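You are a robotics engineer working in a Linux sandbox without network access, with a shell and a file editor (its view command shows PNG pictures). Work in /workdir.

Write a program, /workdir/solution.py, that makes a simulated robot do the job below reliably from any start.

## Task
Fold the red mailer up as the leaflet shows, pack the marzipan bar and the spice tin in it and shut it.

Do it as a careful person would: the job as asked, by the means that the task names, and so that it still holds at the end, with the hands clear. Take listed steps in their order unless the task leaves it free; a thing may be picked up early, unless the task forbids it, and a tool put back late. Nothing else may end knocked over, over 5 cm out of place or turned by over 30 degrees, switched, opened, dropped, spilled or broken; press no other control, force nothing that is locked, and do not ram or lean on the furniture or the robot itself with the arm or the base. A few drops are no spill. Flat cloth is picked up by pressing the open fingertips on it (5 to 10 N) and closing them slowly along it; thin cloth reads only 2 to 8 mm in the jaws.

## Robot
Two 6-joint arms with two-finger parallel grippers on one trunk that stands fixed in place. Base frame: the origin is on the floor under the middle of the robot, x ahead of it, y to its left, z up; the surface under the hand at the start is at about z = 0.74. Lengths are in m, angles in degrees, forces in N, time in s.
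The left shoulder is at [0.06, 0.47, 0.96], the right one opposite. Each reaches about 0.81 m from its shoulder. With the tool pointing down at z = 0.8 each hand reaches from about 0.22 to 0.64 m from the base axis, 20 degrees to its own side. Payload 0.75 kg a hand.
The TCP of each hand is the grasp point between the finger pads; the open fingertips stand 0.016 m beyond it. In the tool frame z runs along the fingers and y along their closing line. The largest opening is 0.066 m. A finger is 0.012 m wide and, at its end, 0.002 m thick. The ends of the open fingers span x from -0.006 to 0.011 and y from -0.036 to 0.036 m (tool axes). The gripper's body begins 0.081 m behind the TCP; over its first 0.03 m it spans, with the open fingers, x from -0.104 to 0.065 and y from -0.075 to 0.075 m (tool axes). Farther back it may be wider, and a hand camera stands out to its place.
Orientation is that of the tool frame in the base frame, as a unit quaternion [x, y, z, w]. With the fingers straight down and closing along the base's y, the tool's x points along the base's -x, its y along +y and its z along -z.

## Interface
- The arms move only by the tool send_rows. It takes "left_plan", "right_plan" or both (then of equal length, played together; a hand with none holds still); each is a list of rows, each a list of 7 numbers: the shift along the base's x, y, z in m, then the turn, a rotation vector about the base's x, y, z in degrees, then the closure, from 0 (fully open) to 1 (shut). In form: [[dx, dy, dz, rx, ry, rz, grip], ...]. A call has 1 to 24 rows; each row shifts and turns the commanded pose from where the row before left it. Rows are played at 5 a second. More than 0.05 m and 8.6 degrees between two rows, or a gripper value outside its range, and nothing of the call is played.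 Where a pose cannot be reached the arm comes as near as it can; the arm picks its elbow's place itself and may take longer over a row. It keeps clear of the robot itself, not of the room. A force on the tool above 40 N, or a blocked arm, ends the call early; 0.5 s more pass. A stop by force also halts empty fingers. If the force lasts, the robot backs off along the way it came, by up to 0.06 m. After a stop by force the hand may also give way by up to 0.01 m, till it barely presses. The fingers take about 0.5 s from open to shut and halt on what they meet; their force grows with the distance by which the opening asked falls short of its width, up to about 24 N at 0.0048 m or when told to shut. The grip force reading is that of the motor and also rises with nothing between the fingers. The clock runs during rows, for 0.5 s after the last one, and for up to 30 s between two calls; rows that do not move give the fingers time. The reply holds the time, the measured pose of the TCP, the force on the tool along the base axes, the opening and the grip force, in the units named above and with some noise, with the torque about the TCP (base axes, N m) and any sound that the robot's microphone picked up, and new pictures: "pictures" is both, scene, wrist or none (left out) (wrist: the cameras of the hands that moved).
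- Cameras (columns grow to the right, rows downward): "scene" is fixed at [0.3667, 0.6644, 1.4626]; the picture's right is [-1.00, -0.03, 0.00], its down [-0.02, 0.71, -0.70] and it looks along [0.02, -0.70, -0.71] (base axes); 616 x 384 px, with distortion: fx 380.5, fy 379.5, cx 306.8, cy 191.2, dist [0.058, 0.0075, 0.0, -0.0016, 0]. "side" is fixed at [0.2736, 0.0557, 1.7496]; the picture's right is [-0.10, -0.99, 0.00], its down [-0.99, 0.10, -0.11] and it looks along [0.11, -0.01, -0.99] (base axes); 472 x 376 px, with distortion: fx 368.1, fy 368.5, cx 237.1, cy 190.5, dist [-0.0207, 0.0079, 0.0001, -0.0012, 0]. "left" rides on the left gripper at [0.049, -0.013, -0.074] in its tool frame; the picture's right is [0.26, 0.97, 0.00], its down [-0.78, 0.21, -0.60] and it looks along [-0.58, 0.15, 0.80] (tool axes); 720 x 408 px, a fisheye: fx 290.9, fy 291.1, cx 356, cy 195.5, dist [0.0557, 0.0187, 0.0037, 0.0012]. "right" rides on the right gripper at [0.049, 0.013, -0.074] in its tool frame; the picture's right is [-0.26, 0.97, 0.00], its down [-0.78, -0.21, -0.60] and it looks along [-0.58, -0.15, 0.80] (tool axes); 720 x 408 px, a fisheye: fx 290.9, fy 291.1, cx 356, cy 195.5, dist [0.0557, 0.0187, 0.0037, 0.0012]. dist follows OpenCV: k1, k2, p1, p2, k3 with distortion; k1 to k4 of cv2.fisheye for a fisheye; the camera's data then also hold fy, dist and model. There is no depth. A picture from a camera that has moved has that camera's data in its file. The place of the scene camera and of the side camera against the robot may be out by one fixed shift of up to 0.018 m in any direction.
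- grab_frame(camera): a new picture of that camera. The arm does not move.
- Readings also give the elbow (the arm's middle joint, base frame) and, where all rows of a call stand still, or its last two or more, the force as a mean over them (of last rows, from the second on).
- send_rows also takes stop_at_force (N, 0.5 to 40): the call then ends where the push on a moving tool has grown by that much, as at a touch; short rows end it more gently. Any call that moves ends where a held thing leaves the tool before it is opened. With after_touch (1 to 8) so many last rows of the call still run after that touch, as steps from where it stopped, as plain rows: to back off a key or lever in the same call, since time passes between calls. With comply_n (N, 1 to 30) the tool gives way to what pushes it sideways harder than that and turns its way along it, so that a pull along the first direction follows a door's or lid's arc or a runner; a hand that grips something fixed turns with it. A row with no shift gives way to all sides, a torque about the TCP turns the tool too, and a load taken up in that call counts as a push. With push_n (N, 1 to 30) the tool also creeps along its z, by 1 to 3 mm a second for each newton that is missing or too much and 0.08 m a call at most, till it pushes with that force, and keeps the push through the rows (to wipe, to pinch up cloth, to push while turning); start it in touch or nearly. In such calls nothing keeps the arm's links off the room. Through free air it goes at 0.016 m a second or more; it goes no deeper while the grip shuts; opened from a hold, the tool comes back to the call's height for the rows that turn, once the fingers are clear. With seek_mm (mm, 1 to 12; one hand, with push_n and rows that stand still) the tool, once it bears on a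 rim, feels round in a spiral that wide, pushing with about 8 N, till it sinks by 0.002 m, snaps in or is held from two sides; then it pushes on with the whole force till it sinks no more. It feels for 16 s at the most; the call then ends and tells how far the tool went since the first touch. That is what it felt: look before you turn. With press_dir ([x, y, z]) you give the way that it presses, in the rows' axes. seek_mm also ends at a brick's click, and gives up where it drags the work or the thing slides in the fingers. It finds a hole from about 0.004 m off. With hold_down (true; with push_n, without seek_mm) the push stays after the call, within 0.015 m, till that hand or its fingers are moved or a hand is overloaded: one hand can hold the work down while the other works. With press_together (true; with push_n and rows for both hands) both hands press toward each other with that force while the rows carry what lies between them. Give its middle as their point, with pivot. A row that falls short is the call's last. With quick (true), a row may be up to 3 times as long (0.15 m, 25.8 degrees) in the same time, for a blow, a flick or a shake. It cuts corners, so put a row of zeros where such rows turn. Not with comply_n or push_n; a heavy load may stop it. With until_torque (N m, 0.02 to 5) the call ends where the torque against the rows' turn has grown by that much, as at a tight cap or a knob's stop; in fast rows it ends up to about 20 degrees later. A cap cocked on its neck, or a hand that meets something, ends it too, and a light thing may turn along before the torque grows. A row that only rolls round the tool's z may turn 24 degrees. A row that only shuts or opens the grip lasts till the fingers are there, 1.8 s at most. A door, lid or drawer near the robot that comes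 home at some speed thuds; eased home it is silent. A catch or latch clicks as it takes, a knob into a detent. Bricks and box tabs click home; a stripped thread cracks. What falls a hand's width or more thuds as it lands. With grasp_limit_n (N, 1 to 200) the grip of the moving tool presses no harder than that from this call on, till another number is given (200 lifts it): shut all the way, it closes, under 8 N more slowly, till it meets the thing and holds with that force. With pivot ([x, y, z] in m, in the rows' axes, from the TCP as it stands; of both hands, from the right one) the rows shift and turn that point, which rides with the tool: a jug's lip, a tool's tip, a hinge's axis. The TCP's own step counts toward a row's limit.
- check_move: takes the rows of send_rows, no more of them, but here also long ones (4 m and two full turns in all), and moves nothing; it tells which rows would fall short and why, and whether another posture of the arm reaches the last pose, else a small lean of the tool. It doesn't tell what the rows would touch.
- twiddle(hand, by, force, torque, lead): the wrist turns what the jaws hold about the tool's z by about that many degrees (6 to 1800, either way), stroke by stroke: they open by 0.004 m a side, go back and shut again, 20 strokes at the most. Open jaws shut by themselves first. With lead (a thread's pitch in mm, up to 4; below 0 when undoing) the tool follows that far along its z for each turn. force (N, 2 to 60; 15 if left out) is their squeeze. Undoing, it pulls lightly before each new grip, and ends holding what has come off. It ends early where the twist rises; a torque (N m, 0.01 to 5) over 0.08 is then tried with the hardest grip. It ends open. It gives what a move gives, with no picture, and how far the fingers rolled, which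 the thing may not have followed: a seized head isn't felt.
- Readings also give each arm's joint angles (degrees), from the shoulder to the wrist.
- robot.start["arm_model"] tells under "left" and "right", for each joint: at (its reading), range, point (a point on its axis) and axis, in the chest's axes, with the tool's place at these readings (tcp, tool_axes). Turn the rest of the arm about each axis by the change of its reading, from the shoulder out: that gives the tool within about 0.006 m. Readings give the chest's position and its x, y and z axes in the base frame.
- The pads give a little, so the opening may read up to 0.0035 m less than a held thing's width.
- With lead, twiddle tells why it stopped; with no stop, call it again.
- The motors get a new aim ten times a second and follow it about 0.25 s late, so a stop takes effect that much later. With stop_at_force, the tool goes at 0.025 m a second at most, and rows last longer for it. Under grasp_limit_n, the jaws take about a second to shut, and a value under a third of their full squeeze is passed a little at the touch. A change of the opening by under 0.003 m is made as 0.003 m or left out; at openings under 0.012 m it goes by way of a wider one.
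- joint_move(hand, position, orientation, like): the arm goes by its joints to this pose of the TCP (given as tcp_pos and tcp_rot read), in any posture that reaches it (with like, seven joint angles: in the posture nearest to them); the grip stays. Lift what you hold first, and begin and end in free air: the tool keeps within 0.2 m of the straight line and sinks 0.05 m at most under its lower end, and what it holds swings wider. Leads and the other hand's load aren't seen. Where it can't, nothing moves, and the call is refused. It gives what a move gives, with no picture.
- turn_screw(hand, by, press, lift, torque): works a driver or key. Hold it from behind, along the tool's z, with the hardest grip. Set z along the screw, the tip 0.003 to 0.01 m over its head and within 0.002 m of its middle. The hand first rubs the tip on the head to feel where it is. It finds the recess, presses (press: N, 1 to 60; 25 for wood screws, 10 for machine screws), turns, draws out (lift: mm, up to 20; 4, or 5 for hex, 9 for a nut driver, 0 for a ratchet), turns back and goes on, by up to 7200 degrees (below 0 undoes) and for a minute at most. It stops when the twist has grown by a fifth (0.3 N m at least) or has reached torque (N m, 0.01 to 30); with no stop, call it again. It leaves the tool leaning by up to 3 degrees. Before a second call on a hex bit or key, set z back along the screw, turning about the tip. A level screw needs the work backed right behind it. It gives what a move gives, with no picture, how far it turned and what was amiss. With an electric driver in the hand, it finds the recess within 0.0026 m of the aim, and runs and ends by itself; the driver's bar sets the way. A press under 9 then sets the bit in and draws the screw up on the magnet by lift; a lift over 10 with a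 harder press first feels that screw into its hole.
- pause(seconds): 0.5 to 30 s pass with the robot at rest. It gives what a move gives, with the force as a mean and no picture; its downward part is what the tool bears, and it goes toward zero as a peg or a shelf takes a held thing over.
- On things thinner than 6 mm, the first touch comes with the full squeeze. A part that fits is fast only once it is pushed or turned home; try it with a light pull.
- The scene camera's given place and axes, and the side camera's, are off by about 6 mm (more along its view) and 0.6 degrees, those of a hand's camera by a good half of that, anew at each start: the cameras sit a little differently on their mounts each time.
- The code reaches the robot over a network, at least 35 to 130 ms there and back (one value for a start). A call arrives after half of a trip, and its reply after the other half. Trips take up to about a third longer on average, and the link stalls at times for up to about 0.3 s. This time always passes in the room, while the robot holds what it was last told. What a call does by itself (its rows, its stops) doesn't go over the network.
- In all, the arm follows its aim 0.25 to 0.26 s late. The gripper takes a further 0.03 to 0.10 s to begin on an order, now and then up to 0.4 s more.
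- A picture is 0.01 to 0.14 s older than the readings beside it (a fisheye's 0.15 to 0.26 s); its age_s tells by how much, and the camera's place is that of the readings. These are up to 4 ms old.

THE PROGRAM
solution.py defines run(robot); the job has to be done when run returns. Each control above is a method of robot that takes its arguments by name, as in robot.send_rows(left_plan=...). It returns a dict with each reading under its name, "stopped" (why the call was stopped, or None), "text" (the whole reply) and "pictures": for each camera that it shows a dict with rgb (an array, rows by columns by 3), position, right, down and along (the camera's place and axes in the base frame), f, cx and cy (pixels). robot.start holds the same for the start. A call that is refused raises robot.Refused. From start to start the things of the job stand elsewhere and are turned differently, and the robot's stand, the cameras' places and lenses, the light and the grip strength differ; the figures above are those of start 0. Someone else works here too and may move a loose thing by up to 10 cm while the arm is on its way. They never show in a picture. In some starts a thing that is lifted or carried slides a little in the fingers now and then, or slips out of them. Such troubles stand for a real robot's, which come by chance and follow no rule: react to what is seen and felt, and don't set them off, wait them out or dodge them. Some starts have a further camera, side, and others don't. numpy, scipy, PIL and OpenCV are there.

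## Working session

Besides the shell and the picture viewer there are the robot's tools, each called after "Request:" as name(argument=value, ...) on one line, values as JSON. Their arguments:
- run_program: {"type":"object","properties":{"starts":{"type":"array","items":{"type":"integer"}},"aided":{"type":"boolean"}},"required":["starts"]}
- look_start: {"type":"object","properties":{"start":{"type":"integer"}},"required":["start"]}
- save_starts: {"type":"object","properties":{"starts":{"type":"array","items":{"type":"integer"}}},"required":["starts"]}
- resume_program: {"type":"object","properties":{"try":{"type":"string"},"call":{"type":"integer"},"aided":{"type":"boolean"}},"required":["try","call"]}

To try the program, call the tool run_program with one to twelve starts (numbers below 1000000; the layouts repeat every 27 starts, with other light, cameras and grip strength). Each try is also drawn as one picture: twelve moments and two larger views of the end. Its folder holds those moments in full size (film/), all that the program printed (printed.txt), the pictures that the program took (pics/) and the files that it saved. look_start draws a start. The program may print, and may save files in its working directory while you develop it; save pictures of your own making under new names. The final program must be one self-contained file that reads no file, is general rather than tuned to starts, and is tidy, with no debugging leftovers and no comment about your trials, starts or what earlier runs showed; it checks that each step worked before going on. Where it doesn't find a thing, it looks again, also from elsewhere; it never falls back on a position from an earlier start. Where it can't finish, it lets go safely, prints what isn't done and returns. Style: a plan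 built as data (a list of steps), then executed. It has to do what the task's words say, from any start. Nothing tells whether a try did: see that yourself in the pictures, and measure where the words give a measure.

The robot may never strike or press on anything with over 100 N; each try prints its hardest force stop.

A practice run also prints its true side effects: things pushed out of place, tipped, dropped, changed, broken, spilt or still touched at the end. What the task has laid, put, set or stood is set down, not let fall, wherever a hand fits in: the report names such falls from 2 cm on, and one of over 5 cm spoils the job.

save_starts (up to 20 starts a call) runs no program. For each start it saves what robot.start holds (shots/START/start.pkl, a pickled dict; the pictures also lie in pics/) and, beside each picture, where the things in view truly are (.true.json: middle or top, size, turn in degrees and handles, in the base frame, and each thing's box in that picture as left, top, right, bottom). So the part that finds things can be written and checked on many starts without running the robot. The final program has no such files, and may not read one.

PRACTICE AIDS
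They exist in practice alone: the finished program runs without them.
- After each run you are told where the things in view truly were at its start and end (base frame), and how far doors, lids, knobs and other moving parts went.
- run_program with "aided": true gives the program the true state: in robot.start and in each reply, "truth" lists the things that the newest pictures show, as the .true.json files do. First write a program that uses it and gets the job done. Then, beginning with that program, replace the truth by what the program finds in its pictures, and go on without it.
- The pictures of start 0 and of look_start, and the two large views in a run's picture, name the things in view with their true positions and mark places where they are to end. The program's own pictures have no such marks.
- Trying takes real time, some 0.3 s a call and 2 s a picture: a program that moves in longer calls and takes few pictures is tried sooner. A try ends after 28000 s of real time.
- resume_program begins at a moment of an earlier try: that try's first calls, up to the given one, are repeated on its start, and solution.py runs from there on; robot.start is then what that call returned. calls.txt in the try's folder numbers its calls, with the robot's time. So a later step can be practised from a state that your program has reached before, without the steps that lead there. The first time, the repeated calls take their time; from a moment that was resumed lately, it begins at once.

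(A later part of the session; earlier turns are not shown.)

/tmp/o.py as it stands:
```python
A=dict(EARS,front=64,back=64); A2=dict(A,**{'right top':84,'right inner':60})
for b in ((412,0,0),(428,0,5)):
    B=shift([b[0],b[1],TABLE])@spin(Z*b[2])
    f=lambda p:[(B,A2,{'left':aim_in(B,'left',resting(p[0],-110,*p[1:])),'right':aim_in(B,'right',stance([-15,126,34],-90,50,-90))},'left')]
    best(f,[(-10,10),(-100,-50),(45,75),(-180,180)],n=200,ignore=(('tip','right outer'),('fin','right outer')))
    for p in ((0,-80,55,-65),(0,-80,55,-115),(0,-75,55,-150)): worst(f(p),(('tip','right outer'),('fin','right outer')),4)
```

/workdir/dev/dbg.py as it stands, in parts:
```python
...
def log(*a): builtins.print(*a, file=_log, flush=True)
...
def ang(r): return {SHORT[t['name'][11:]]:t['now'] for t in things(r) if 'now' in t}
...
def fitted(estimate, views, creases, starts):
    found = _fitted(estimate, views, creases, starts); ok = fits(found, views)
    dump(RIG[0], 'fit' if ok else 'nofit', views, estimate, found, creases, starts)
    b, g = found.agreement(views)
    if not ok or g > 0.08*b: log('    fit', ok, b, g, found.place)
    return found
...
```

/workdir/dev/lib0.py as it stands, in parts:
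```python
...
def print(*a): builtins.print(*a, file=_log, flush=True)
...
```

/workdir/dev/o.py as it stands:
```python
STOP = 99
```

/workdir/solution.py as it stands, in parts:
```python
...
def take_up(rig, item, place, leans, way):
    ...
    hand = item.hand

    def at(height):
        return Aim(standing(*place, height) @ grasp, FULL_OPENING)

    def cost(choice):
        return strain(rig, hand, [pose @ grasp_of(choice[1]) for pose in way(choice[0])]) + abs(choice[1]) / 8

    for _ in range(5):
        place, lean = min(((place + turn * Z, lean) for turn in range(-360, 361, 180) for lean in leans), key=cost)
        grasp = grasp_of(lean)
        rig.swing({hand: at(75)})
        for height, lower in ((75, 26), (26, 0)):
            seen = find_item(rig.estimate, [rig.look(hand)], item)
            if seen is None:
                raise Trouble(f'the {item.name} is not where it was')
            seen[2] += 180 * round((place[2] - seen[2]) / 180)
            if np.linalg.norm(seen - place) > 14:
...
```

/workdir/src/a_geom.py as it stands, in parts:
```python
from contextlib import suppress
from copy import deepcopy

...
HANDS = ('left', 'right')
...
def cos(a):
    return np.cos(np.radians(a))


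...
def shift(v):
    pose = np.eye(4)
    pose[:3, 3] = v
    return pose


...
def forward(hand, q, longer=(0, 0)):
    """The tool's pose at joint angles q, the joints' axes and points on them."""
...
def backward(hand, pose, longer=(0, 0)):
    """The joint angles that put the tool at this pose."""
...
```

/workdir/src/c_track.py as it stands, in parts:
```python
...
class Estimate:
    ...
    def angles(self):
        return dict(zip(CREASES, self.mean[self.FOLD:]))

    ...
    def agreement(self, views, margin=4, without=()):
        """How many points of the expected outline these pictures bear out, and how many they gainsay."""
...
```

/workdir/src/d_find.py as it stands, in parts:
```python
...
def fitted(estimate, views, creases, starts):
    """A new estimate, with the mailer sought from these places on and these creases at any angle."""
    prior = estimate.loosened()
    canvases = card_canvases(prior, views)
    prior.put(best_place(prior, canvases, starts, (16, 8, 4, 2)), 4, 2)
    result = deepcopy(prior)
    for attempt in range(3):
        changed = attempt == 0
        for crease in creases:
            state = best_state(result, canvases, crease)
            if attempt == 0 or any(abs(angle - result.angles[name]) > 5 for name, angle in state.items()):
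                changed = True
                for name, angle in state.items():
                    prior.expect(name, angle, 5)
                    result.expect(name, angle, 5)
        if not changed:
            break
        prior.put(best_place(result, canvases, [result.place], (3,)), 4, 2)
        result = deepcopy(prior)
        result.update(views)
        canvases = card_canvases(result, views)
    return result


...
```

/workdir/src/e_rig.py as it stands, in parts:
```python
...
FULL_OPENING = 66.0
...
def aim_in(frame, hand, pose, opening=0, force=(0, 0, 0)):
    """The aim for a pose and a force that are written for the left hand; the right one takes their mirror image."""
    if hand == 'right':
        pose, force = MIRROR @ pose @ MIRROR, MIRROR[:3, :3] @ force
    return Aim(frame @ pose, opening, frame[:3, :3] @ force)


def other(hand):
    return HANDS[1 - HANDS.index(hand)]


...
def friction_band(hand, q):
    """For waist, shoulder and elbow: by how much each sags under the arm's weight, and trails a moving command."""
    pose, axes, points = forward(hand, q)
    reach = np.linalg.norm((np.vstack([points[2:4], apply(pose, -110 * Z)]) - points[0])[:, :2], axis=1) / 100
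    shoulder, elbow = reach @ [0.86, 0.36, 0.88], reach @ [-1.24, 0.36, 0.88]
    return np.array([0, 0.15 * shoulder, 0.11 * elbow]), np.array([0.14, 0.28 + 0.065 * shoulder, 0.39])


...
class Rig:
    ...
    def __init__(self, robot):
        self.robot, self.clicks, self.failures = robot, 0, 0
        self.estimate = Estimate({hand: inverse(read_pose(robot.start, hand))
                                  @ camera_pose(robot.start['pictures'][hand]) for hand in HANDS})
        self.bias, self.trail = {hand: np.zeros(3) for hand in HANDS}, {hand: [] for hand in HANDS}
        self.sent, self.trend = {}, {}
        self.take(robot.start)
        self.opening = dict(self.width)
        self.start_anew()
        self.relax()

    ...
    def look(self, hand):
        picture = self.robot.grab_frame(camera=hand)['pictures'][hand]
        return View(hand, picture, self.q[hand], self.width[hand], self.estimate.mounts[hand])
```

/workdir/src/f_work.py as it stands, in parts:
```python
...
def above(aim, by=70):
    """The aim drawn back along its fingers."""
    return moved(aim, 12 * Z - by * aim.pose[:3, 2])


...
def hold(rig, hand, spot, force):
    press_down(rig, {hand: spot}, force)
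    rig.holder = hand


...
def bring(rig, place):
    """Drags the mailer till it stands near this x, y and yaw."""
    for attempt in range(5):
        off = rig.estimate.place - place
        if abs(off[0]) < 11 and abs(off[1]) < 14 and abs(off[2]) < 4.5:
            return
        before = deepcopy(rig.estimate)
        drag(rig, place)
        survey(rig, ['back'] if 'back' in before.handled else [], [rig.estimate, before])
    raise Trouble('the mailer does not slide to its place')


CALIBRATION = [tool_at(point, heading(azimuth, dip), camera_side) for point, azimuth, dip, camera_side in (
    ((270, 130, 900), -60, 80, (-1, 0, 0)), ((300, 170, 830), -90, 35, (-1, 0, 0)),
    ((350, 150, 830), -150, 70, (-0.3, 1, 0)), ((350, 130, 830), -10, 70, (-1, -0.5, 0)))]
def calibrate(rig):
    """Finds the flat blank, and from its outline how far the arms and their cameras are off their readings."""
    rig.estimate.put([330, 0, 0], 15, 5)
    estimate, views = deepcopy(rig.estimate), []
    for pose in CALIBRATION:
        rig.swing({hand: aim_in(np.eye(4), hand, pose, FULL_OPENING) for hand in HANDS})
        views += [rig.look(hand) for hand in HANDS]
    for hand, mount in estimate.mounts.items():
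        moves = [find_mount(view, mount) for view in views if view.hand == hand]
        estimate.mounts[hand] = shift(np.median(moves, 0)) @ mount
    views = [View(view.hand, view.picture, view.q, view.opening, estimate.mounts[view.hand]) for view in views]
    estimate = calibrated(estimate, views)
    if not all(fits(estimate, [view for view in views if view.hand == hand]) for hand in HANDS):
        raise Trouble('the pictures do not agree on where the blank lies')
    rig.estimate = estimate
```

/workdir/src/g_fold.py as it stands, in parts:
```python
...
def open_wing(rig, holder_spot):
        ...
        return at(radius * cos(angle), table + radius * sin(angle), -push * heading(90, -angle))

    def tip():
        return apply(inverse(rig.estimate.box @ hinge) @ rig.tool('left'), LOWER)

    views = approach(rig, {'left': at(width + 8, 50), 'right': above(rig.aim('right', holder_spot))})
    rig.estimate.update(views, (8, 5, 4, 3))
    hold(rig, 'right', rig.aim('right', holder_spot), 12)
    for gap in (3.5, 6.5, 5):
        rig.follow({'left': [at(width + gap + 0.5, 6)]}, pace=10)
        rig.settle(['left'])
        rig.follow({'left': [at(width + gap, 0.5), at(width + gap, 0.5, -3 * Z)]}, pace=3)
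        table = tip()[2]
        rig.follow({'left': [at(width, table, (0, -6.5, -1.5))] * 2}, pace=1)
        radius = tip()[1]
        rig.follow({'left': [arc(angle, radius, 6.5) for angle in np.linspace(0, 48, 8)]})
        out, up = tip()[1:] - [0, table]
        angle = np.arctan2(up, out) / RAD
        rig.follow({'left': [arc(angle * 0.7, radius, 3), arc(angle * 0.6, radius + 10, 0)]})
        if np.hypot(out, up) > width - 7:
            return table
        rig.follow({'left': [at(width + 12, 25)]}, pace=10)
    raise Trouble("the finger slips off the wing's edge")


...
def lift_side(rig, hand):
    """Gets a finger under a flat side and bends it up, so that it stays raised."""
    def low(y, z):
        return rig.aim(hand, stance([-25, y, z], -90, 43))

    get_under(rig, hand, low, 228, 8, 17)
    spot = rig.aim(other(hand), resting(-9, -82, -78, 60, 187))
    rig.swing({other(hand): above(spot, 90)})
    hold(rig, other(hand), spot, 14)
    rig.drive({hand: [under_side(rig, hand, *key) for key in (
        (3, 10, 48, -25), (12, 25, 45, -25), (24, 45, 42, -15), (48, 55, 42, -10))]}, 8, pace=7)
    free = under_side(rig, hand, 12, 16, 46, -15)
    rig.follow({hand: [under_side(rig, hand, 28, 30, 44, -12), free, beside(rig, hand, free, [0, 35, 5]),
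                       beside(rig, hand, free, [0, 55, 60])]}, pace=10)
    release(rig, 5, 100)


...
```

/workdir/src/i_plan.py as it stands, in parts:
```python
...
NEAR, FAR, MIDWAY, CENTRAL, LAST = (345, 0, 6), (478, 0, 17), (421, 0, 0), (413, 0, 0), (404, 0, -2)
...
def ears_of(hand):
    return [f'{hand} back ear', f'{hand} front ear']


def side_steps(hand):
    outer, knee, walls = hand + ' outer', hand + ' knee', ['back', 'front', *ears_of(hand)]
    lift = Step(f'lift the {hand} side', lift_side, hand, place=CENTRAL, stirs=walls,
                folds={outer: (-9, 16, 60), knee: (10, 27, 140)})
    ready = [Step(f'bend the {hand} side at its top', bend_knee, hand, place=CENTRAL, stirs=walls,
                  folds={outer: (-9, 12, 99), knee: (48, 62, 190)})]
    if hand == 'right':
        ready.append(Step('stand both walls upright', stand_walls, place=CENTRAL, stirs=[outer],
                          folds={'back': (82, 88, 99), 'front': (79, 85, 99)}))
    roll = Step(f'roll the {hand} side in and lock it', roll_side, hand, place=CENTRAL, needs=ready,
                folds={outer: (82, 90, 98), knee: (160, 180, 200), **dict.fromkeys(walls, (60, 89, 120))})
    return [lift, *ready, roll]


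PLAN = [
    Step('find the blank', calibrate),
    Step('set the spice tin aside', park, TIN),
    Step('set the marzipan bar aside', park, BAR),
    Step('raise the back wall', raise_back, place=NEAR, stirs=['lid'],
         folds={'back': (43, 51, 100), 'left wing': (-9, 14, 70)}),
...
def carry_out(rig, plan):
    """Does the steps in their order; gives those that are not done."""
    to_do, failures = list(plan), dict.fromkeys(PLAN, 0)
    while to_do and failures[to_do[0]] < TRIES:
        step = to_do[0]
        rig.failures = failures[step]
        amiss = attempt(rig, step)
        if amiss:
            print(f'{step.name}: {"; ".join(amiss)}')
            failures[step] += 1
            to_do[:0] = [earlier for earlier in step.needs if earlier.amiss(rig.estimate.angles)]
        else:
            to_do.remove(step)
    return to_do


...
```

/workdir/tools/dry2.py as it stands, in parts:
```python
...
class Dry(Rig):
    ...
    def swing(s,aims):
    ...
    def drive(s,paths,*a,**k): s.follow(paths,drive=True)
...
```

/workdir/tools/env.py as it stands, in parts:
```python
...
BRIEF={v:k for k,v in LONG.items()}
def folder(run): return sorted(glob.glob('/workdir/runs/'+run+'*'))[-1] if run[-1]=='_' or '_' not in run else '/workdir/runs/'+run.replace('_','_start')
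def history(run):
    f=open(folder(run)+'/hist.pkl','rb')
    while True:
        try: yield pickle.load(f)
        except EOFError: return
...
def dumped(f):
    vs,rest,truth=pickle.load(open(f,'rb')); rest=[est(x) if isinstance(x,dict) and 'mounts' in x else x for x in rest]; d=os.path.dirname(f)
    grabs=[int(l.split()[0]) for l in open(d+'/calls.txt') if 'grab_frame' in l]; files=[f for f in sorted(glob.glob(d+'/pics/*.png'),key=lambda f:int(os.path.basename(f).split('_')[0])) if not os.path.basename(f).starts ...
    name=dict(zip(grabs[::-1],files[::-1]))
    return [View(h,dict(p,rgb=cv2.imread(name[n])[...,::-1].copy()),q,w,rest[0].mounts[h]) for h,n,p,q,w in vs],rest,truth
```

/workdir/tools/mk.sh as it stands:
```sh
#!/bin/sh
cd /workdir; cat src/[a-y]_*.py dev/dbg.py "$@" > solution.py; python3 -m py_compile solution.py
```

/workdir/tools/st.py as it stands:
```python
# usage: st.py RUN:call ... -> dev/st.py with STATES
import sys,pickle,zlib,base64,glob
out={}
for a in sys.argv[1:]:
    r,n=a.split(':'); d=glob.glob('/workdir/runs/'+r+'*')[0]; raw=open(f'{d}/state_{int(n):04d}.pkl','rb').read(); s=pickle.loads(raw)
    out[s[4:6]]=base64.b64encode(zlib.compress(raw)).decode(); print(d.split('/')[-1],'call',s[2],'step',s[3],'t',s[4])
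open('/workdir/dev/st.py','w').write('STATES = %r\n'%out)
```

```bash
cd /workdir; python3 - <<'E'
import re
def sub(f,a,b):
    s=open(f).read(); assert s.count(a)==1,(f,a,s.count(a)); open(f,'w').write(s.replace(a,b))
sub('src/g_fold.py',"    for gap in (3.5, 6.5, 5):\n","    for gap, lift in ((3.5, 48), (6.5, 42), (5, 42)):\n")
sub('src/g_fold.py',"np.linspace(0, 48, 8)","np.linspace(0, lift, 8)")
sub('src/g_fold.py',"        if np.hypot(out, up) > width - 7:\n","        if out > width * cos(lift) - 7:\n")
sub('src/g_fold.py',"    rig.swing({other(hand): above(spot, 90)})\n    hold(rig, other(hand), spot, 14)\n    rig.drive({hand: [under_side","    rig.swing({other(hand): above(spot, 130)})\n    hold(rig, other(hand), spot, 14)\n    rig.drive({hand: [under_side")
sub('src/i_plan.py',"""roll_side, hand, place=CENTRAL, needs=ready,
""","""roll_side, hand, place=CENTRAL, needs=ready, stirs=[hand + ' wing'],
""")
sub('src/i_plan.py',"dict.fromkeys(PLAN, 0)","Counter()")
sub('src/a_geom.py',"from contextlib import suppress\n","from collections import Counter\nfrom contextlib import suppress\n")
E
awk 'length>120{print FILENAME": "FNR}' src/*.py; sed -n 1,60p tools/dry2.py | cut -c1-200
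```

```text
src/i_plan.py: 45
# dry run of the real skills: dry(func, args, box, angles)
exec(open('/workdir/tools/check.py').read())
_on=on; _last={}
def on(panel,point,angles):
    global _last
    _last={k:v for k,v in angles.items()} if len(angles)<8 else {}
    return _on(panel,point,angles)
_fold_up=fold_up
def fold_up(angles):
    global _last
    if sys._getframe(1).f_code.co_name=='at' and len(angles)<8: _last=dict(angles)
    return _fold_up(angles)
_moved=moved
class Dry(Rig):
    def __init__(s, box, angles):
        s.estimate=E=Estimate({}); E.put(box,1,1); s.ang=dict(angles); s.at={}; s.n=s.failures=0; s.load={h:np.zeros(3) for h in HANDS}; s.force=dict(s.load)
        for k,v in angles.items(): E.expect(k,v,1)
        s.width={h:0 for h in HANDS}; s.moments=[]; s.bad={}; s.tags={}; s.holder=None; s.clicks=0; s.trail={h:[] for h in HANDS}; s.slide=None
        E.update=lambda *a:0; E.agreement=lambda *a:(99,0); s.box0=E.box
    def aim(s,hand,pose,opening=0,force=(0,0,0)):
        global _last
        a=Rig.aim(s,hand,pose,opening,force); a.folds={k.replace('left',hand):v for k,v in _last.items()}; _last={}; return a
    def aimed(s,h): return s.at[h]
    def tool(s,h): return s.at[h].pose if h in s.at else sided(h,tool_at([300,400,1000],-Z))
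    def miss(s,h): return np.zeros(3)
    settle=learn=look=call=lambda *a,**k: None
    def swing(s,aims):
        s.q={h:backward(h,s.at[h].pose if h in s.at else aims[h].pose if h in aims else s.tool(h)) for h in HANDS}; s.opening={h:s.at[h].opening if h in s.at else 0 for h in HANDS}
        s.ang=s.estimate.angles
        qs={h:w for h,w in s.routes(aims).items() if h in s.at}
        for h,w in qs.items():
            b=(w[8]-(w[0]+w[-1])/2)[:3]
            if abs(b).max()>20 and getattr(s,'bows',0): print('   bow',s.n+1,h,b.round())
        for t in range(1,16) if qs else ():
            at=dict(s.at); at.update({h:Aim(forward(h,w[t])[0],aims[h].opening) for h,w in qs.items()})
            for k,v in gaps(s.estimate.box,s.ang,at).items():
                if v<(-5 if k[0]=='hands' else 12) and k[0] in ['hands']+[h[0] for h in qs]: s.bad.setdefault('SWING %s:%s/%s'%(k[0],k[1][:4],short(k[2])),[]).append((s.n+1,v))
        s.follow({h:[Aim(a.pose,a.opening)] for h,a in aims.items()},swing=True)
    def grip(s,h,w,**k): a=s.at[h]; s.follow({h:[Aim(a.pose,w or getattr(s,'thick',0))]}); return s.width[h]
    def drive(s,paths,*a,**k): s.follow(paths,drive=True)
    def follow(s,paths,*a,**kw):
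        box=s.estimate.box
        for i in range(max(map(len,paths.values()))):
            old={} if kw.get('swing') else dict(s.at)
            for h,p in paths.items():
                s.at[h]=p[min(i,len(p)-1)]
                for k,v in getattr(s.at[h],'folds',{}).items(): s.ang[k]=max(v,min(s.ang.get(k,0),s.rest.get(k.split()[-1],0))) if not kw.get('drive') else max(v,min(s.ang.get(k,0),s.rest.get(k.split(
                if s.at[h].opening==0 and hasattr(s,'thick'): s.at[h]=Aim(s.at[h].pose,s.thick)
                s.width[h]=s.at[h].opening
            if s.slide is not None and kw.get('drive'):
                sh=min(1,(i+1)/4); box=standing(*s.estimate.place+(s.slide-s.estimate.place)*sh**np.array([.7,.7,1]))
            s.n+=1; s.moments.append((box,dict(s.ang),dict(s.at)))
            tag='%d%s'%(s.n,''.join('/%d'%v for h in paths for v in getattr(s.at[h],'folds',{}).values()))
            for k,v in gaps(*s.moments[-1]).items():
                if s.only and k[2] not in('platform','leaflet',''): continue
                if v<(-1 if k[1][:3]=='tip' and k[2]=='table' else -9 if k[1][:3]=='tip' else -2 if k[1][:3]=='fin' else 6 if k[2] in('platform','leaflet') else -5 if k[0]=='hands' else 3): s.bad.setd
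            for h,pose in [(h,blend(old.get(h,a).pose@shift(TIP),a.pose@shift(TIP),t)@shift(-TIP)) for h,a in s.at.items() for t in (.2,.4,.6,.8,1)]:
                q=backward(h,pose); d=np.linalg.norm(pose[:3,3]-WRIST*pose[:3,2]-SHOULDER[h])
                for k,v,bad in (('reach',d,d>592),('bend',q[4],q[4]<12 or q[4]>120),('roll4',q[3],abs(q[3])>167),('roll6',q[5],abs(q[5])>167),('shoulder',q[1],q[1]>77)):
                    if bad: s.bad.setdefault(h[0]+':'+k,[]).append((s.n,v))
```

```bash
cd /workdir; python3 - <<'E'
def sub(f,a,b):
    s=open(f).read(); assert s.count(a)==1,(f,a,s.count(a)); open(f,'w').write(s.replace(a,b))
sub('src/i_plan.py',"""roll_side, hand, place=CENTRAL, needs=ready, stirs=[hand + ' wing'],
""","""roll_side, hand, place=CENTRAL, needs=ready, stirs=[wing],
""")
sub('src/i_plan.py',"""    outer, knee, walls = hand + ' outer', hand + ' knee', ['back', 'front', *ears_of(hand)]
""","""    outer, knee, wing, walls = hand + ' outer', hand + ' knee', hand + ' wing', ['back', 'front', *ears_of(hand)]
""")
E
awk 'length>120{print FILENAME": "FNR}' src/*.py
cat > /tmp/t.py <<'E'
exec(open('/workdir/tools/env.py').read())
# does the wing search find the true angle after the roll, on the recorded pictures?
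import re
for s in range(30,42):
    d=folder('060_%d'%s); L=open(d+'/log.txt').read(); out=[]
    for step,wing in ((12,'right wing'),(15,'left wing')):
        n=int(re.search(r'STEP %d .*call (\d+)'%step,L).group(1))
        f=[x for x in sorted(glob.glob(d+'/fit_*.pkl')) if int(x[-8:-4])<=n][-1]
        views,(E,found,creases,starts),T=dumped(f)
        t=time.time(); g=fitted(E,views,creases+[wing],starts)
        tw=[ang(r).get(BRIEF[wing]) for m,k,_,_,_,_,_,r in history('060_%d'%s) if m<=n and BRIEF[wing] in ang(r)][-1]
        out.append('%s %.0f/%.0f %s %.1fs'%(wing[0],g.angles[wing],tw,tuple(map(int,g.agreement(views))),time.time()-t))
    print(s,*out)
E
python3 /tmp/t.py
```

```text
30 r 1/1 (1037, 2) 2.1s l 13/13 (1026, 8) 2.0s
31 r 0/0 (1041, 3) 2.0s l 14/14 (1032, 10) 2.0s
32 r 0/1 (1016, 1) 2.0s l 14/14 (958, 1) 2.0s
33 r 0/1 (979, 2) 2.0s l 91/90 (916, 16) 2.1s
34 r -0/0 (1004, 6) 2.1s l 12/13 (1000, 13) 2.1s
35 r 1/0 (1020, 7) 2.1s l 13/13 (986, 5) 2.1s
36 r 0/0 (1028, 5) 2.1s l 67/66 (1018, 7) 2.1s
37 r 0/1 (1068, 4) 2.0s l 10/11 (958, 8) 2.1s
38 r 1/1 (1013, 7) 2.1s l 13/14 (953, 2) 2.1s
39 r 1/1 (950, 5) 2.1s l 14/14 (1002, 2) 2.0s
40 r 1/1 (965, 16) 2.1s l 14/14 (921, 2) 2.1s
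41 r 0/0 (1049, 5) 2.2s l 11/12 (980, 16) 2.1s
```

```bash
cd /workdir; cp -r src backup/src_ctx13a; python3 tools/st.py 060_start33:503; tools/mk.sh dev/st.py dev/o.py; ls runs | tail -3
```

```text
060_start33 call 503 step 14 t 926.7
060_start39
060_start40
060_start41
```

Request:
resume_program(try="060_start33", call=503, aided=true)

```text
start 33: the program ran to its end; ended at 1380 s after 242 calls; force stops 0; side effects: none; picture: runs/061_start33/film.png
truly, at the start (base frame, m): red mailer middle [0.335, 0.011, 0.741], turned -84.0 degrees; marzipan bar middle [0.344, 0.32, 0.749], turned -40.0 degrees; red mailer inside top [0.339, 0.011, 0.743], turned -84.0 degrees; spice tin middle [0.406, -0.344, 0.749], turned -148.0 degrees; red mailer right outer wall middle [0.348, -0.119, 0.741], turned to -0.0 degrees (shut 90.0, open 0.0); red mailer right wall top middle [0.351, -0.153, 0.741], turned to 0.0 degrees (shut 90.0, open 0.0); red mailer right inner wall middle [0.355, -0.187, 0.741], turned to 0.0 degrees (shut 90.0, open 0.0); red mailer right front ear middle [0.261, -0.117, 0.741], turned to -0.0 degrees (shut 90.0, open 0.0); red mailer right back ear middle [0.433, -0.1, 0.741], turned to 0.0 degrees (shut 90.0, open 0.0); red mailer left wall top middle [0.318, 0.175, 0.741], turned to 0.0 degrees (shut 90.0, open 0.0); red mailer left inner wall middle [0.315, 0.209, 0.741], turned to 0.0 degrees (shut 90.0, open 0.0); red mailer left back ear middle [0.409, 0.139, 0.741], turned to 0.0 degrees (shut 90.0, open 0.0); red mailer left outer wall middle [0.322, 0.14, 0.741], turned to -0.0 degrees (shut 90.0, open 0.0); red mailer front wall middle [0.247, 0.002, 0.741], turned to 0.0 degrees (shut 90.0, open 0.0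); red mailer back wall middle [0.423, 0.02, 0.741], turned to -0.0 degrees (shut 90.0, open 0.0); red mailer left lid wing middle [0.498, 0.138, 0.741], turned to 0.0 degrees (shut 90.0, open 0.0)
truly, at the end (base frame, m): red mailer middle [0.402, -0.003, 0.741], turned -90.0 degrees; marzipan bar middle [0.409, -0.003, 0.77], turned -91.0 degrees; red mailer inside top [0.406, -0.003, 0.743], turned -90.0 degrees; spice tin middle [0.405, -0.005, 0.752], turned -1.0 degrees; red mailer right wall top middle [0.401, -0.098, 0.804], turned to 94.1 degrees (shut 90.0, open 0.0); red mailer left wall top middle [0.403, 0.092, 0.804], turned to 94.2 degrees (shut 90.0, open 0.0); red mailer right outer wall middle [0.401, -0.101, 0.773], turned to 89.6 degrees (shut 90.0, open 0.0); red mailer left outer wall middle [0.403, 0.096, 0.773], turned to 89.6 degrees (shut 90.0, open 0.0); red mailer right front ear middle [0.369, -0.098, 0.772], turned to 89.5 degrees (shut 90.0, open 0.0); red mailer right inner wall middle [0.401, -0.094, 0.773], turned to 85.2 degrees (shut 90.0, open 0.0); red mailer left front ear middle [0.371, 0.092, 0.772], turned to 89.5 degrees (shut 90.0, open 0.0); red mailer left back ear middle [0.433, 0.092, 0.771], turned to 89.5 degrees (shut 90.0, open 0.0); red mailer left inner wall middle [0.402, 0.088, 0.773], turned to 85.1 degrees (shut 90.0, open 0.0); red mailer right lid wing middle [0.402, -0.088, 0.779], turned to 93.8 degrees (shut 90.0, open 0.0); red mailer left lid wing middle [0.403, 0.082, 0.779], turned to 94.1 degrees (shut 90.0, open 0.0); red mailer lid middle [0.402, -0.003, 0.802], turned to 91.2 degrees (shut 90.0, open 0.0)
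truly, parts that move: red mailer right outer wall turns from 90 (shut) to 0 (open) degrees: -0 at the start, -0.1 to 90.6 on the way, 89.6 at the end; red mailer right wall top turns from 90 (shut) to 0 (open) degrees: 0 at the start, 0 to 106.2 on the way, 94.1 at the end; red mailer right inner wall turns from 90 (shut) to 0 (open) degrees: 0 at the start, 0 to 108.3 on the way, 85.2 at the end; red mailer right front ear turns from 90 (shut) to 0 (open) degrees: -0 at the start, -12.1 to 159.4 on the way, 89.5 at the end; red mailer right back ear turns from 90 (shut) to 0 (open) degrees: 0 at the start, -10.7 to 162.7 on the way, 89.5 at the end; red mailer left wall top turns from 90 (shut) to 0 (open) degrees: 0 at the start, 0 to 109.9 on the way, 94.2 at the end; red mailer left inner wall turns from 90 (shut) to 0 (open) degrees: 0 at the start, -0.1 to 104.3 on the way, 85.1 at the end; red mailer left back ear turns from 90 (shut) to 0 (open) degrees: 0 at the start, -24.4 to 164.6 on the way, 89.5 at the end
```

```bash
cd /workdir; grep -v "^    item\|renew" runs/061_start33/log.txt | cut -c1-170
```

```text
STEP 14 roll the left side in and lock it call 503 t 927.0
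   TEXT 529 stopped in row 3 (left hand): the held thing left the tool; the commanded pose is now the measured one
   TEXT 536 heard: click, click
  survey 548 place [417.6 -1.5 2.3] err [2.6 -2.5 0.3] t0 F=89/? B=90/? Lfe=92/90 Lbe=89/90 Lo=91/90 Lt=89/81 Li=90/98 Lw=89/88 Ri=91/98
STEP 15 pack the spice tin call 548 t 991.6
    held 565 w 52.4 [1.5 0.0 5.0] [0.0 -0.7 0.0] err [0.7 0.3 -2.6] 0
  survey 578 place [418.8 -1.5 2.4] err [3.8 -2.5 0.4] t0 B=90/? Lt=89/81 Li=90/98 Ri=91/98
STEP 16 pack the marzipan bar call 578 t 1057.8
    held 596 w 45.0 [0.0 0.0 5.0] [0.0 0.0 0.0] err [3.1 -2.1 -2.8] 14
  survey 609 place [420.0 -1.1 2.4] err [3.0 -1.1 0.4] t0 B=90/? Lt=89/81 Li=90/98 Ri=91/98
STEP 17 fold the left wing in call 609 t 1123.7
  survey 624 place [405.0 -4.9 -1.1] err [3.0 -1.9 -0.1] t0 B=90/? Li=90/98 Ri=91/98
  survey 653 place [404.8 -4.1 -1.0] err [2.8 -1.1 -0.0] t0 lid=-2/? Lw=97/94 Ri=91/98
STEP 18 fold the right wing in call 653 t 1206.5
  survey 682 place [405.1 -4.8 -1.2] err [3.1 -1.8 -0.2] t0 lid=-2/? Rt=86/95 Rw=95/94
STEP 19 bend the tuck flap call 682 t 1263.9
  survey 704 place [404.5 -4.1 -0.6] err [2.5 -2.1 0.4] t0 lid=0/? tuck=48/? Rt=86/95
STEP 20 shut the lid call 704 t 1312.3
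   TEXT 725 stopped in row 1 (right hand): the held thing left the tool; the commanded pose is now the measured one
  survey 745 place [405.2 -5.0 -0.5] err [3.2 -2.0 -0.5] t0 lid=93/? tuck=88/? Rt=86/94
LEFT OVER []
END 745 1380.0 (402,-3,741 y0 t0) Lbe=89.5 Lfe=89.5 Li=85.1 Lo=89.6 Lt=94.2 Lw=94.1 Rbe=89.5 Rfe=89.5 Ri=85.2 Ro=89.6 Rt=94.1 Rw=93.8
```

```bash
cd /workdir; cat src/[a-y]_*.py > solution.py; python3 - <<'E'
import ast,re,collections
src=open('/workdir/solution.py').read(); t=ast.parse(src)
uses=collections.Counter()
for n in ast.walk(t):
    if isinstance(n,ast.Name) and isinstance(n.ctx,ast.Load): uses[n.id]+=1
    if isinstance(n,ast.Attribute) and isinstance(n.ctx,ast.Load): uses[n.attr]+=1
for n in ast.walk(t):
    if isinstance(n,(ast.FunctionDef,ast.ClassDef)) and not uses[n.name] and not n.name.startswith('__'): print('unused def',n.name)
    if isinstance(n,ast.Attribute) and isinstance(n.ctx,ast.Store) and not uses[n.attr]: print('unused attr',n.attr)
    if isinstance(n,ast.Name) and isinstance(n.ctx,ast.Store) and not uses[n.id] and n.id!='_': print('unused name',n.id,n.lineno)
for f in ast.walk(t):
    if isinstance(f,ast.FunctionDef):
        loads={n.id for n in ast.walk(f) if isinstance(n,ast.Name) and isinstance(n.ctx,ast.Load)}
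        for n in ast.walk(f):
            if isinstance(n,ast.Name) and isinstance(n.ctx,ast.Store) and n.id not in loads and n.id!='_': print('local unused',f.name,n.id)
        for a in f.args.args:
            if a.arg not in loads and a.arg!='self': print('arg unused',f.name,a.arg)
print(len(src.splitlines()),'lines; comments:')
for i,l in enumerate(src.splitlines(),1):
    if '#' in l and '-----' not in l: print(i,l[l.index('#'):])
print([l for l in src.splitlines() if re.search(r'open\(|truth|pickle|print\(',l)])
E
```

```text
unused def run
unused attr green
unused attr cream
local unused friction_band axes
local unused bring attempt
1903 lines; comments:
11 # Lengths are in mm and angles in degrees; a pose is a 4 x 4 matrix.
14 # nothing of the leaflet's easel stands nearer than this
140 # Its own axes: x from the floor's middle toward the lid, y to the left, z up from the table.
143 # the height of a finished side wall
273 # z, x, y
277 # searches work on pictures this much smaller
382 # Per arm: joint offsets, the base's shift and tilt, link lengths, the camera's turn and shift, its lens, edge bias.
774 # N m a degree
776 # the upper front edge of what the arms stand on
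778 # ways round what lies between two poses
1080 # Poses and forces are written for the left hand and the left side, in the mailer's axes.
1082 # the tip of the open hand's lower finger
['            print(f\'{step.name}: {"; ".join(amiss)}\')', "        print('Not done:', ', '.join(step.name for step in left_over))", "        print('The mailer is folded, packed and shut.')"]
```

```bash
cd /workdir; python3 - <<'E'
def sub(f,a,b,n=1):
    s=open(f).read(); assert s.count(a)==n,(f,a,s.count(a)); open(f,'w').write(s.replace(a,b))
sub('src/f_work.py',"    for attempt in range(5):\n","    for _ in range(5):\n")
sub('src/e_rig.py',"""    pose, axes, points = forward(hand, q)
    reach =""","""    pose, _, points = forward(hand, q)
    reach =""")
sub('src/d_find.py',"""    for attempt in range(3):
        changed = attempt == 0
""","""    for first in (True, False, False):
        changed = first
""")
sub('src/d_find.py',"if attempt == 0 or any(","if first or any(")
sub('src/f_work.py',"""        rig.swing({hand: aim_in(np.eye(4), hand, pose, FULL_OPENING) for hand in HANDS})
        views += [rig.look(hand) for hand in HANDS]
    for hand, mount""","""        rig.swing({hand: aim_in(shift(20 * rig.failures * Z), hand, pose, FULL_OPENING) for hand in HANDS})
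        views += [rig.look(hand) for hand in HANDS]
    for hand, mount""")
sub('src/f_work.py','''    """Finds the flat blank, and from its outline how far the arms and their cameras are off their readings."""
''','''    """Finds the flat blank, and from its outline how far the arms and their cameras are off their readings.

    Each further try looks from higher up."""
''')
sub('src/a_geom.py',"from collections import Counter\n",'''"""Folds the red mailer from its flat blank, packs the spice tin and the marzipan bar in it and shuts it.

The hand cameras fit a model of the blank to what they see; that gives the mailer's place, the angles of its creases
and the arms' true geometry. PLAN, at the end, lists the steps; each is checked, and tried again if it has failed.
"""
from collections import Counter
''')
sub('src/e_rig.py',"""        self.robot, self.clicks, self.failures = robot, 0, 0
""","""        self.robot, self.clicks = robot, 0
        self.failures = 0  # how often the present step has failed
""")
E
awk 'length>120{print FILENAME": "FNR}' src/*.py; cat src/[a-y]_*.py > solution.py; python3 -m py_compile solution.py; python3 - <<'E'
exec(open('/workdir/tools/env.py').read())
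for k in range(5):
    print(k,[np.round(backward(h,aim_in(shift(20*k*Z),h,p).pose)).astype(int).tolist() for p in CALIBRATION for h in ('left',)])
E
cp solution.py backup/final_v1.py; rm -rf backup/src_ctx13a; cp -r src backup/src_ctx13a
```

```text
0 [[-58, 19, 99, -1, 53, -58], [-27, 29, 126, -98, 48, 60], [-39, 41, 81, -20, 67, 43], [-56, 31, 97, 23, 39, -100]]
1 [[-58, 17, 97, -1, 56, -58], [-27, 25, 126, -94, 47, 54], [-39, 39, 79, -20, 70, 42], [-56, 29, 96, 21, 42, -98]]
2 [[-58, 16, 94, 0, 60, -58], [-27, 21, 126, -90, 47, 48], [-39, 37, 78, -20, 73, 41], [-56, 27, 95, 20, 46, -97]]
3 [[-58, 14, 92, 0, 64, -58], [-27, 17, 125, -86, 47, 42], [-39, 36, 77, -19, 76, 40], [-56, 25, 93, 19, 49, -95]]
4 [[-58, 13, 89, 0, 68, -58], [-27, 14, 124, -82, 48, 36], [-39, 35, 75, -19, 79, 39], [-56, 23, 92, 18, 52, -94]]
```

Request:
run_program(starts=[42,43,44,45,46,47,48,49,50,51,52,53], aided=false)

```text
start 42: the program ran to its end; ended at 1408 s after 742 calls; force stops 0; side effects: none; picture: runs/062_start42/film.png
truly, at the start (base frame, m): red mailer middle [0.325, -0.027, 0.741], turned -73.0 degrees; marzipan bar middle [0.407, 0.351, 0.749], turned -23.0 degrees; red mailer inside top [0.329, -0.025, 0.743], turned -73.0 degrees; spice tin middle [0.48, -0.256, 0.749], turned -130.0 degrees; red mailer left wall top middle [0.278, 0.131, 0.741], turned to 0.0 degrees (shut 90.0, open 0.0); red mailer left outer wall middle [0.288, 0.098, 0.741], turned to -0.0 degrees (shut 90.0, open 0.0); red mailer left back ear middle [0.374, 0.113, 0.741], turned to 0.0 degrees (shut 90.0, open 0.0); red mailer left inner wall middle [0.269, 0.164, 0.741], turned to 0.0 degrees (shut 90.0, open 0.0); red mailer left front ear middle [0.208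, 0.064, 0.741], turned to -0.0 degrees (shut 90.0, open 0.0); red mailer left lid wing middle [0.461, 0.129, 0.741], turned to 0.0 degrees (shut 90.0, open 0.0); red mailer right front ear middle [0.276, -0.166, 0.741], turned to -0.0 degrees (shut 90.0, open 0.0); red mailer right outer wall middle [0.362, -0.151, 0.741], turned to -0.0 degrees (shut 90.0, open 0.0); red mailer right wall top middle [0.372, -0.185, 0.741], turned to 0.0 degrees (shut 90.0, open 0.0); red mailer back wall middle [0.41, -0.001, 0.741], turned to -0.0 degrees (shut 90.0, open 0.0); red mailer right inner wall middle [0.382, -0.217, 0.741], turned to 0.0 degrees (shut 90.0, open 0.0); red mailer front wall middle [0.241, -0.052, 0.741], turned to 0.0 degrees (shut 90.0, open 0.0)
truly, at the end (base frame, m): red mailer middle [0.401, 0.001, 0.741], turned -90.0 degrees; marzipan bar middle [0.407, 0.002, 0.77], turned -90.0 degrees; red mailer inside top [0.405, 0.001, 0.743], turned -90.0 degrees; spice tin middle [0.404, -0.002, 0.752], turned -180.0 degrees; red mailer right wall top middle [0.4, -0.095, 0.804], turned to 94.1 degrees (shut 90.0, open 0.0); red mailer left wall top middle [0.401, 0.096, 0.804], turned to 94.0 degrees (shut 90.0, open 0.0); red mailer right outer wall middle [0.4, -0.098, 0.773], turned to 89.6 degrees (shut 90.0, open 0.0); red mailer left outer wall middle [0.401, 0.099, 0.773], turned to 89.6 degrees (shut 90.0, open 0.0); red mailer right front ear middle [0.368, -0.094, 0.772], turned to 89.5 degrees (shut 90.0, open 0.0); red mailer left front ear middle [0.369, 0.096, 0.772], turned to 89.5 degrees (shut 90.0, open 0.0); red mailer right back ear middle [0.431, -0.095, 0.771], turned to 89.5 degrees (shut 90.0, open 0.0); red mailer right inner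 wall middle [0.4, -0.091, 0.773], turned to 85.2 degrees (shut 90.0, open 0.0); red mailer left inner wall middle [0.401, 0.092, 0.773], turned to 85.4 degrees (shut 90.0, open 0.0); red mailer left back ear middle [0.432, 0.096, 0.771], turned to 89.5 degrees (shut 90.0, open 0.0); red mailer left lid wing middle [0.402, 0.088, 0.779], turned to 89.5 degrees (shut 90.0, open 0.0); red mailer right lid wing middle [0.401, -0.084, 0.779], turned to 95.4 degrees (shut 90.0, open 0.0)
truly, parts that move: red mailer left wall top turns from 90 (shut) to 0 (open) degrees: 0 at the start, 0 to 107.2 on the way, 94 at the end; red mailer left outer wall turns from 90 (shut) to 0 (open) degrees: -0 at the start, -0.1 to 90.5 on the way, 89.6 at the end; red mailer left back ear turns from 90 (shut) to 0 (open) degrees: 0 at the start, -23.9 to 164.1 on the way, 89.5 at the end; red mailer left inner wall turns from 90 (shut) to 0 (open) degrees: 0 at the start, -0.1 to 110.2 on the way, 85.4 at the end; red mailer left front ear turns from 90 (shut) to 0 (open) degrees: -0 at the start, -21.5 to 167.5 on the way, 89.5 at the end; red mailer left lid wing turns from 90 (shut) to 0 (open) degrees: 0 at the start, 0 to 153.7 on the way, 89.5 at the end; red mailer right front ear turns from 90 (shut) to 0 (open) degrees: -0 at the start, -21.5 to 159.1 on the way, 89.5 at the end; red mailer right outer wall turns from 90 (shut) to 0 (open) degrees: -0 at the start, -0.1 to 90.5 on the way, 89.6 at the end
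The mailer is folded, packed and shut.

start 43: the program ran to its end; ended at 1457 s after 756 calls; force stops 0; side effects: none; picture: runs/062_start43/film.png
truly, at the start (base frame, m): red mailer middle [0.3, -0.029, 0.741], turned -92.0 degrees; marzipan bar middle [0.499, 0.222, 0.749], turned -10.0 degrees; red mailer inside top [0.304, -0.029, 0.743], turned -92.0 degrees; spice tin middle [0.426, -0.377, 0.749], turned -168.0 degrees; red mailer left outer wall middle [0.304, 0.101, 0.741], turned to -0.0 degrees (shut 90.0, open 0.0); red mailer left back ear middle [0.391, 0.088, 0.741], turned to 0.0 degrees (shut 90.0, open 0.0); red mailer left wall top middle [0.306, 0.136, 0.741], turned to 0.0 degrees (shut 90.0, open 0.0); red mailer left inner wall middle [0.307, 0.17, 0.741], turned to 0.0 degrees (shut 90.0, open 0.0); red mailer right back ear middle [0.382, -0.152, 0.741], turned to 0.0 degrees (shut 90.0, open 0.0); red mailer right wall top middle [0.293, -0.193, 0.741], turned to 0.0 degrees (shut 90.0, open 0.0); red mailer right inner wall middle [0.292, -0.228, 0.741], turned to 0.0 degrees (shut 90.0, open 0.0); red mailer right outer wall middle [0.295, -0.158, 0.741], turned to -0.0 degrees (shut 90.0, open 0.0); red mailer back wall middle [0.388, -0.032, 0.741], turned to -0.0 degrees (shut 90.0, open 0.0); red mailer left front ear middle [0.217, 0.095, 0.741], turned to -0.0 degrees (shut 90.0, open 0.0); red mailer left lid wing middle [0.478, 0.075, 0.741], turned to 0.0 degrees (shut 90.0, open 0.0); red mailer right lid wing middle [0.47, -0.145, 0.741], turned to 0.0 degrees (shut 90.0, open 0.0)
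truly, at the end (base frame, m): red mailer middle [0.406, -0.009, 0.741], turned -90.0 degrees; marzipan bar middle [0.414, -0.01, 0.77], turned -89.0 degrees; red mailer inside top [0.41, -0.009, 0.743], turned -90.0 degrees; spice tin middle [0.41, -0.01, 0.752], turned -180.0 degrees; red mailer right wall top middle [0.406, -0.104, 0.804], turned to 93.9 degrees (shut 90.0, open 0.0); red mailer left wall top middle [0.406, 0.086, 0.805], turned to 83.4 degrees (shut 90.0, open 0.0); red mailer right outer wall middle [0.406, -0.107, 0.773], turned to 89.6 degrees (shut 90.0, open 0.0); red mailer left outer wall middle [0.406, 0.09, 0.773], turned to 89.6 degrees (shut 90.0, open 0.0); red mailer right front ear middle [0.374, -0.104, 0.772], turned to 89.5 degrees (shut 90.0, open 0.0); red mailer right inner wall middle [0.406, -0.1, 0.773], turned to 85.4 degrees (shut 90.0, open 0.0); red mailer left front ear middle [0.374, 0.086, 0.772], turned to 89.7 degrees (shut 90.0, open 0.0); red mailer left inner wall middle [0.406, 0.083, 0.774], turned to 95.9 degrees (shut 90.0, open 0.0); red mailer left back ear middle [0.437, 0.086, 0.771], turned to 89.7 degrees (shut 90.0, open 0.0); red mailer right lid wing middle [0.407, -0.094, 0.779], turned to 95.1 degrees (shut 90.0, open 0.0); red mailer left lid wing middle [0.407, 0.077, 0.779], turned to 92.7 degrees (shut 90.0, open 0.0); red mailer lid middle [0.406, -0.009, 0.802], turned to 91.5 degrees (shut 90.0, open 0.0)
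truly, parts that move: red mailer left outer wall turns from 90 (shut) to 0 (open) degrees: -0 at the start, -0.1 to 90.5 on the way, 89.6 at the end; red mailer left back ear turns from 90 (shut) to 0 (open) degrees: 0 at the start, -23.2 to 165.7 on the way, 89.7 at the end; red mailer left wall top turns from 90 (shut) to 0 (open) degrees: 0 at the start, 0 to 105.1 on the way, 83.4 at the end; red mailer left inner wall turns from 90 (shut) to 0 (open) degrees: 0 at the start, -0.1 to 109.8 on the way, 95.9 at the end; red mailer right back ear turns from 90 (shut) to 0 (open) degrees: 0 at the start, -9.8 to 162.1 on the way, 89.5 at the end; red mailer right wall top turns from 90 (shut) to 0 (open) degrees: 0 at the start, 0 to 104.5 on the way, 93.9 at the end; red mailer right inner wall turns from 90 (shut) to 0 (open) degrees: 0 at the start, -0.1 to 110.5 on the way, 85.4 at the end; red mailer right outer wall turns from 90 (shut) to 0 (open) degrees: -0 at the start, -0.1 to 90.6 on the way, 89.6 at the end
The mailer is folded, packed and shut.

start 44: the program ran to its end; ended at 1484 s after 776 calls; force stops 0; side effects: none; picture: runs/062_start44/film.png
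truly, at the start (base frame, m): red mailer middle [0.338, 0.022, 0.741], turned -118.0 degrees; marzipan bar middle [0.302, 0.323, 0.749], turned -22.0 degrees; red mailer inside top [0.342, 0.02, 0.743], turned -118.0 degrees; spice tin middle [0.471, -0.23, 0.749], turned -178.0 degrees; red mailer right back ear middle [0.358, -0.124, 0.741], turned to 0.0 degrees (shut 90.0, open 0.0); red mailer right lid wing middle [0.44, -0.158, 0.741], turned to 0.0 degrees (shut 90.0, open 0.0); red mailer back wall middle [0.416, -0.019, 0.741], turned to -0.0 degrees (shut 90.0, open 0.0); red mailer lid middle [0.492, -0.06, 0.741], turned to -0.0 degrees (shut 90.0, open 0.0); red mailer right outer wall middle [0.277, -0.092, 0.741], turned to -0.0 degrees (shut 90.0, open 0.0); red mailer right wall top middle [0.26, -0.123, 0.741], turned to 0.0 degrees (shut 90.0, open 0.0); red mailer right inner wall middle [0.244, -0.153, 0.741], turned to 0.0 degrees (shut 90.0, open 0.0); red mailer tuck flap middle [0.565, -0.099, 0.741], turned to -0.0 degrees (shut 90.0, open 0.0); red mailer left front ear middle [0.319, 0.169, 0.741], turned to -0.0 degrees (shut 90.0, open 0.0); red mailer left outer wall middle [0.4, 0.137, 0.741], turned to -0.0 degrees (shut 90.0, open 0.0); red mailer left wall top middle [0.416, 0.167, 0.741], turned to 0.0 degrees (shut 90.0, open 0.0); red mailer front wall middle [0.261, 0.064, 0.741], turned to 0.0 degrees (shut 90.0, open 0.0)
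truly, at the end (base frame, m): red mailer middle [0.408, 0.001, 0.741], turned -91.0 degrees; marzipan bar middle [0.416, 0.002, 0.77], turned -91.0 degrees; red mailer inside top [0.412, 0.001, 0.743], turned -91.0 degrees; spice tin middle [0.409, -0.002, 0.752], turned 0.0 degrees; red mailer left wall top middle [0.409, 0.097, 0.804], turned to 94.2 degrees (shut 90.0, open 0.0); red mailer right wall top middle [0.407, -0.094, 0.804], turned to 94.5 degrees (shut 90.0, open 0.0); red mailer left outer wall middle [0.409, 0.1, 0.773], turned to 89.6 degrees (shut 90.0, open 0.0); red mailer right outer wall middle [0.407, -0.097, 0.773], turned to 89.6 degrees (shut 90.0, open 0.0); red mailer left front ear middle [0.378, 0.097, 0.772], turned to 89.5 degrees (shut 90.0, open 0.0); red mailer right front ear middle [0.375, -0.093, 0.772], turned to 89.5 degrees (shut 90.0, open 0.0); red mailer left back ear middle [0.44, 0.096, 0.771], turned to 89.5 degrees (shut 90.0, open 0.0); red mailer left inner wall middle [0.409, 0.093, 0.773], turned to 85.2 degrees (shut 90.0, open 0.0); red mailer right back ear middle [0.438, -0.094, 0.771], turned to 89.5 degrees (shut 90.0, open 0.0); red mailer right inner wall middle [0.407, -0.09, 0.773], turned to 85.1 degrees (shut 90.0, open 0.0); red mailer left lid wing middle [0.411, 0.088, 0.779], turned to 91.5 degrees (shut 90.0, open 0.0); red mailer right lid wing middle [0.409, -0.084, 0.779], turned to 92.7 degrees (shut 90.0, open 0.0)
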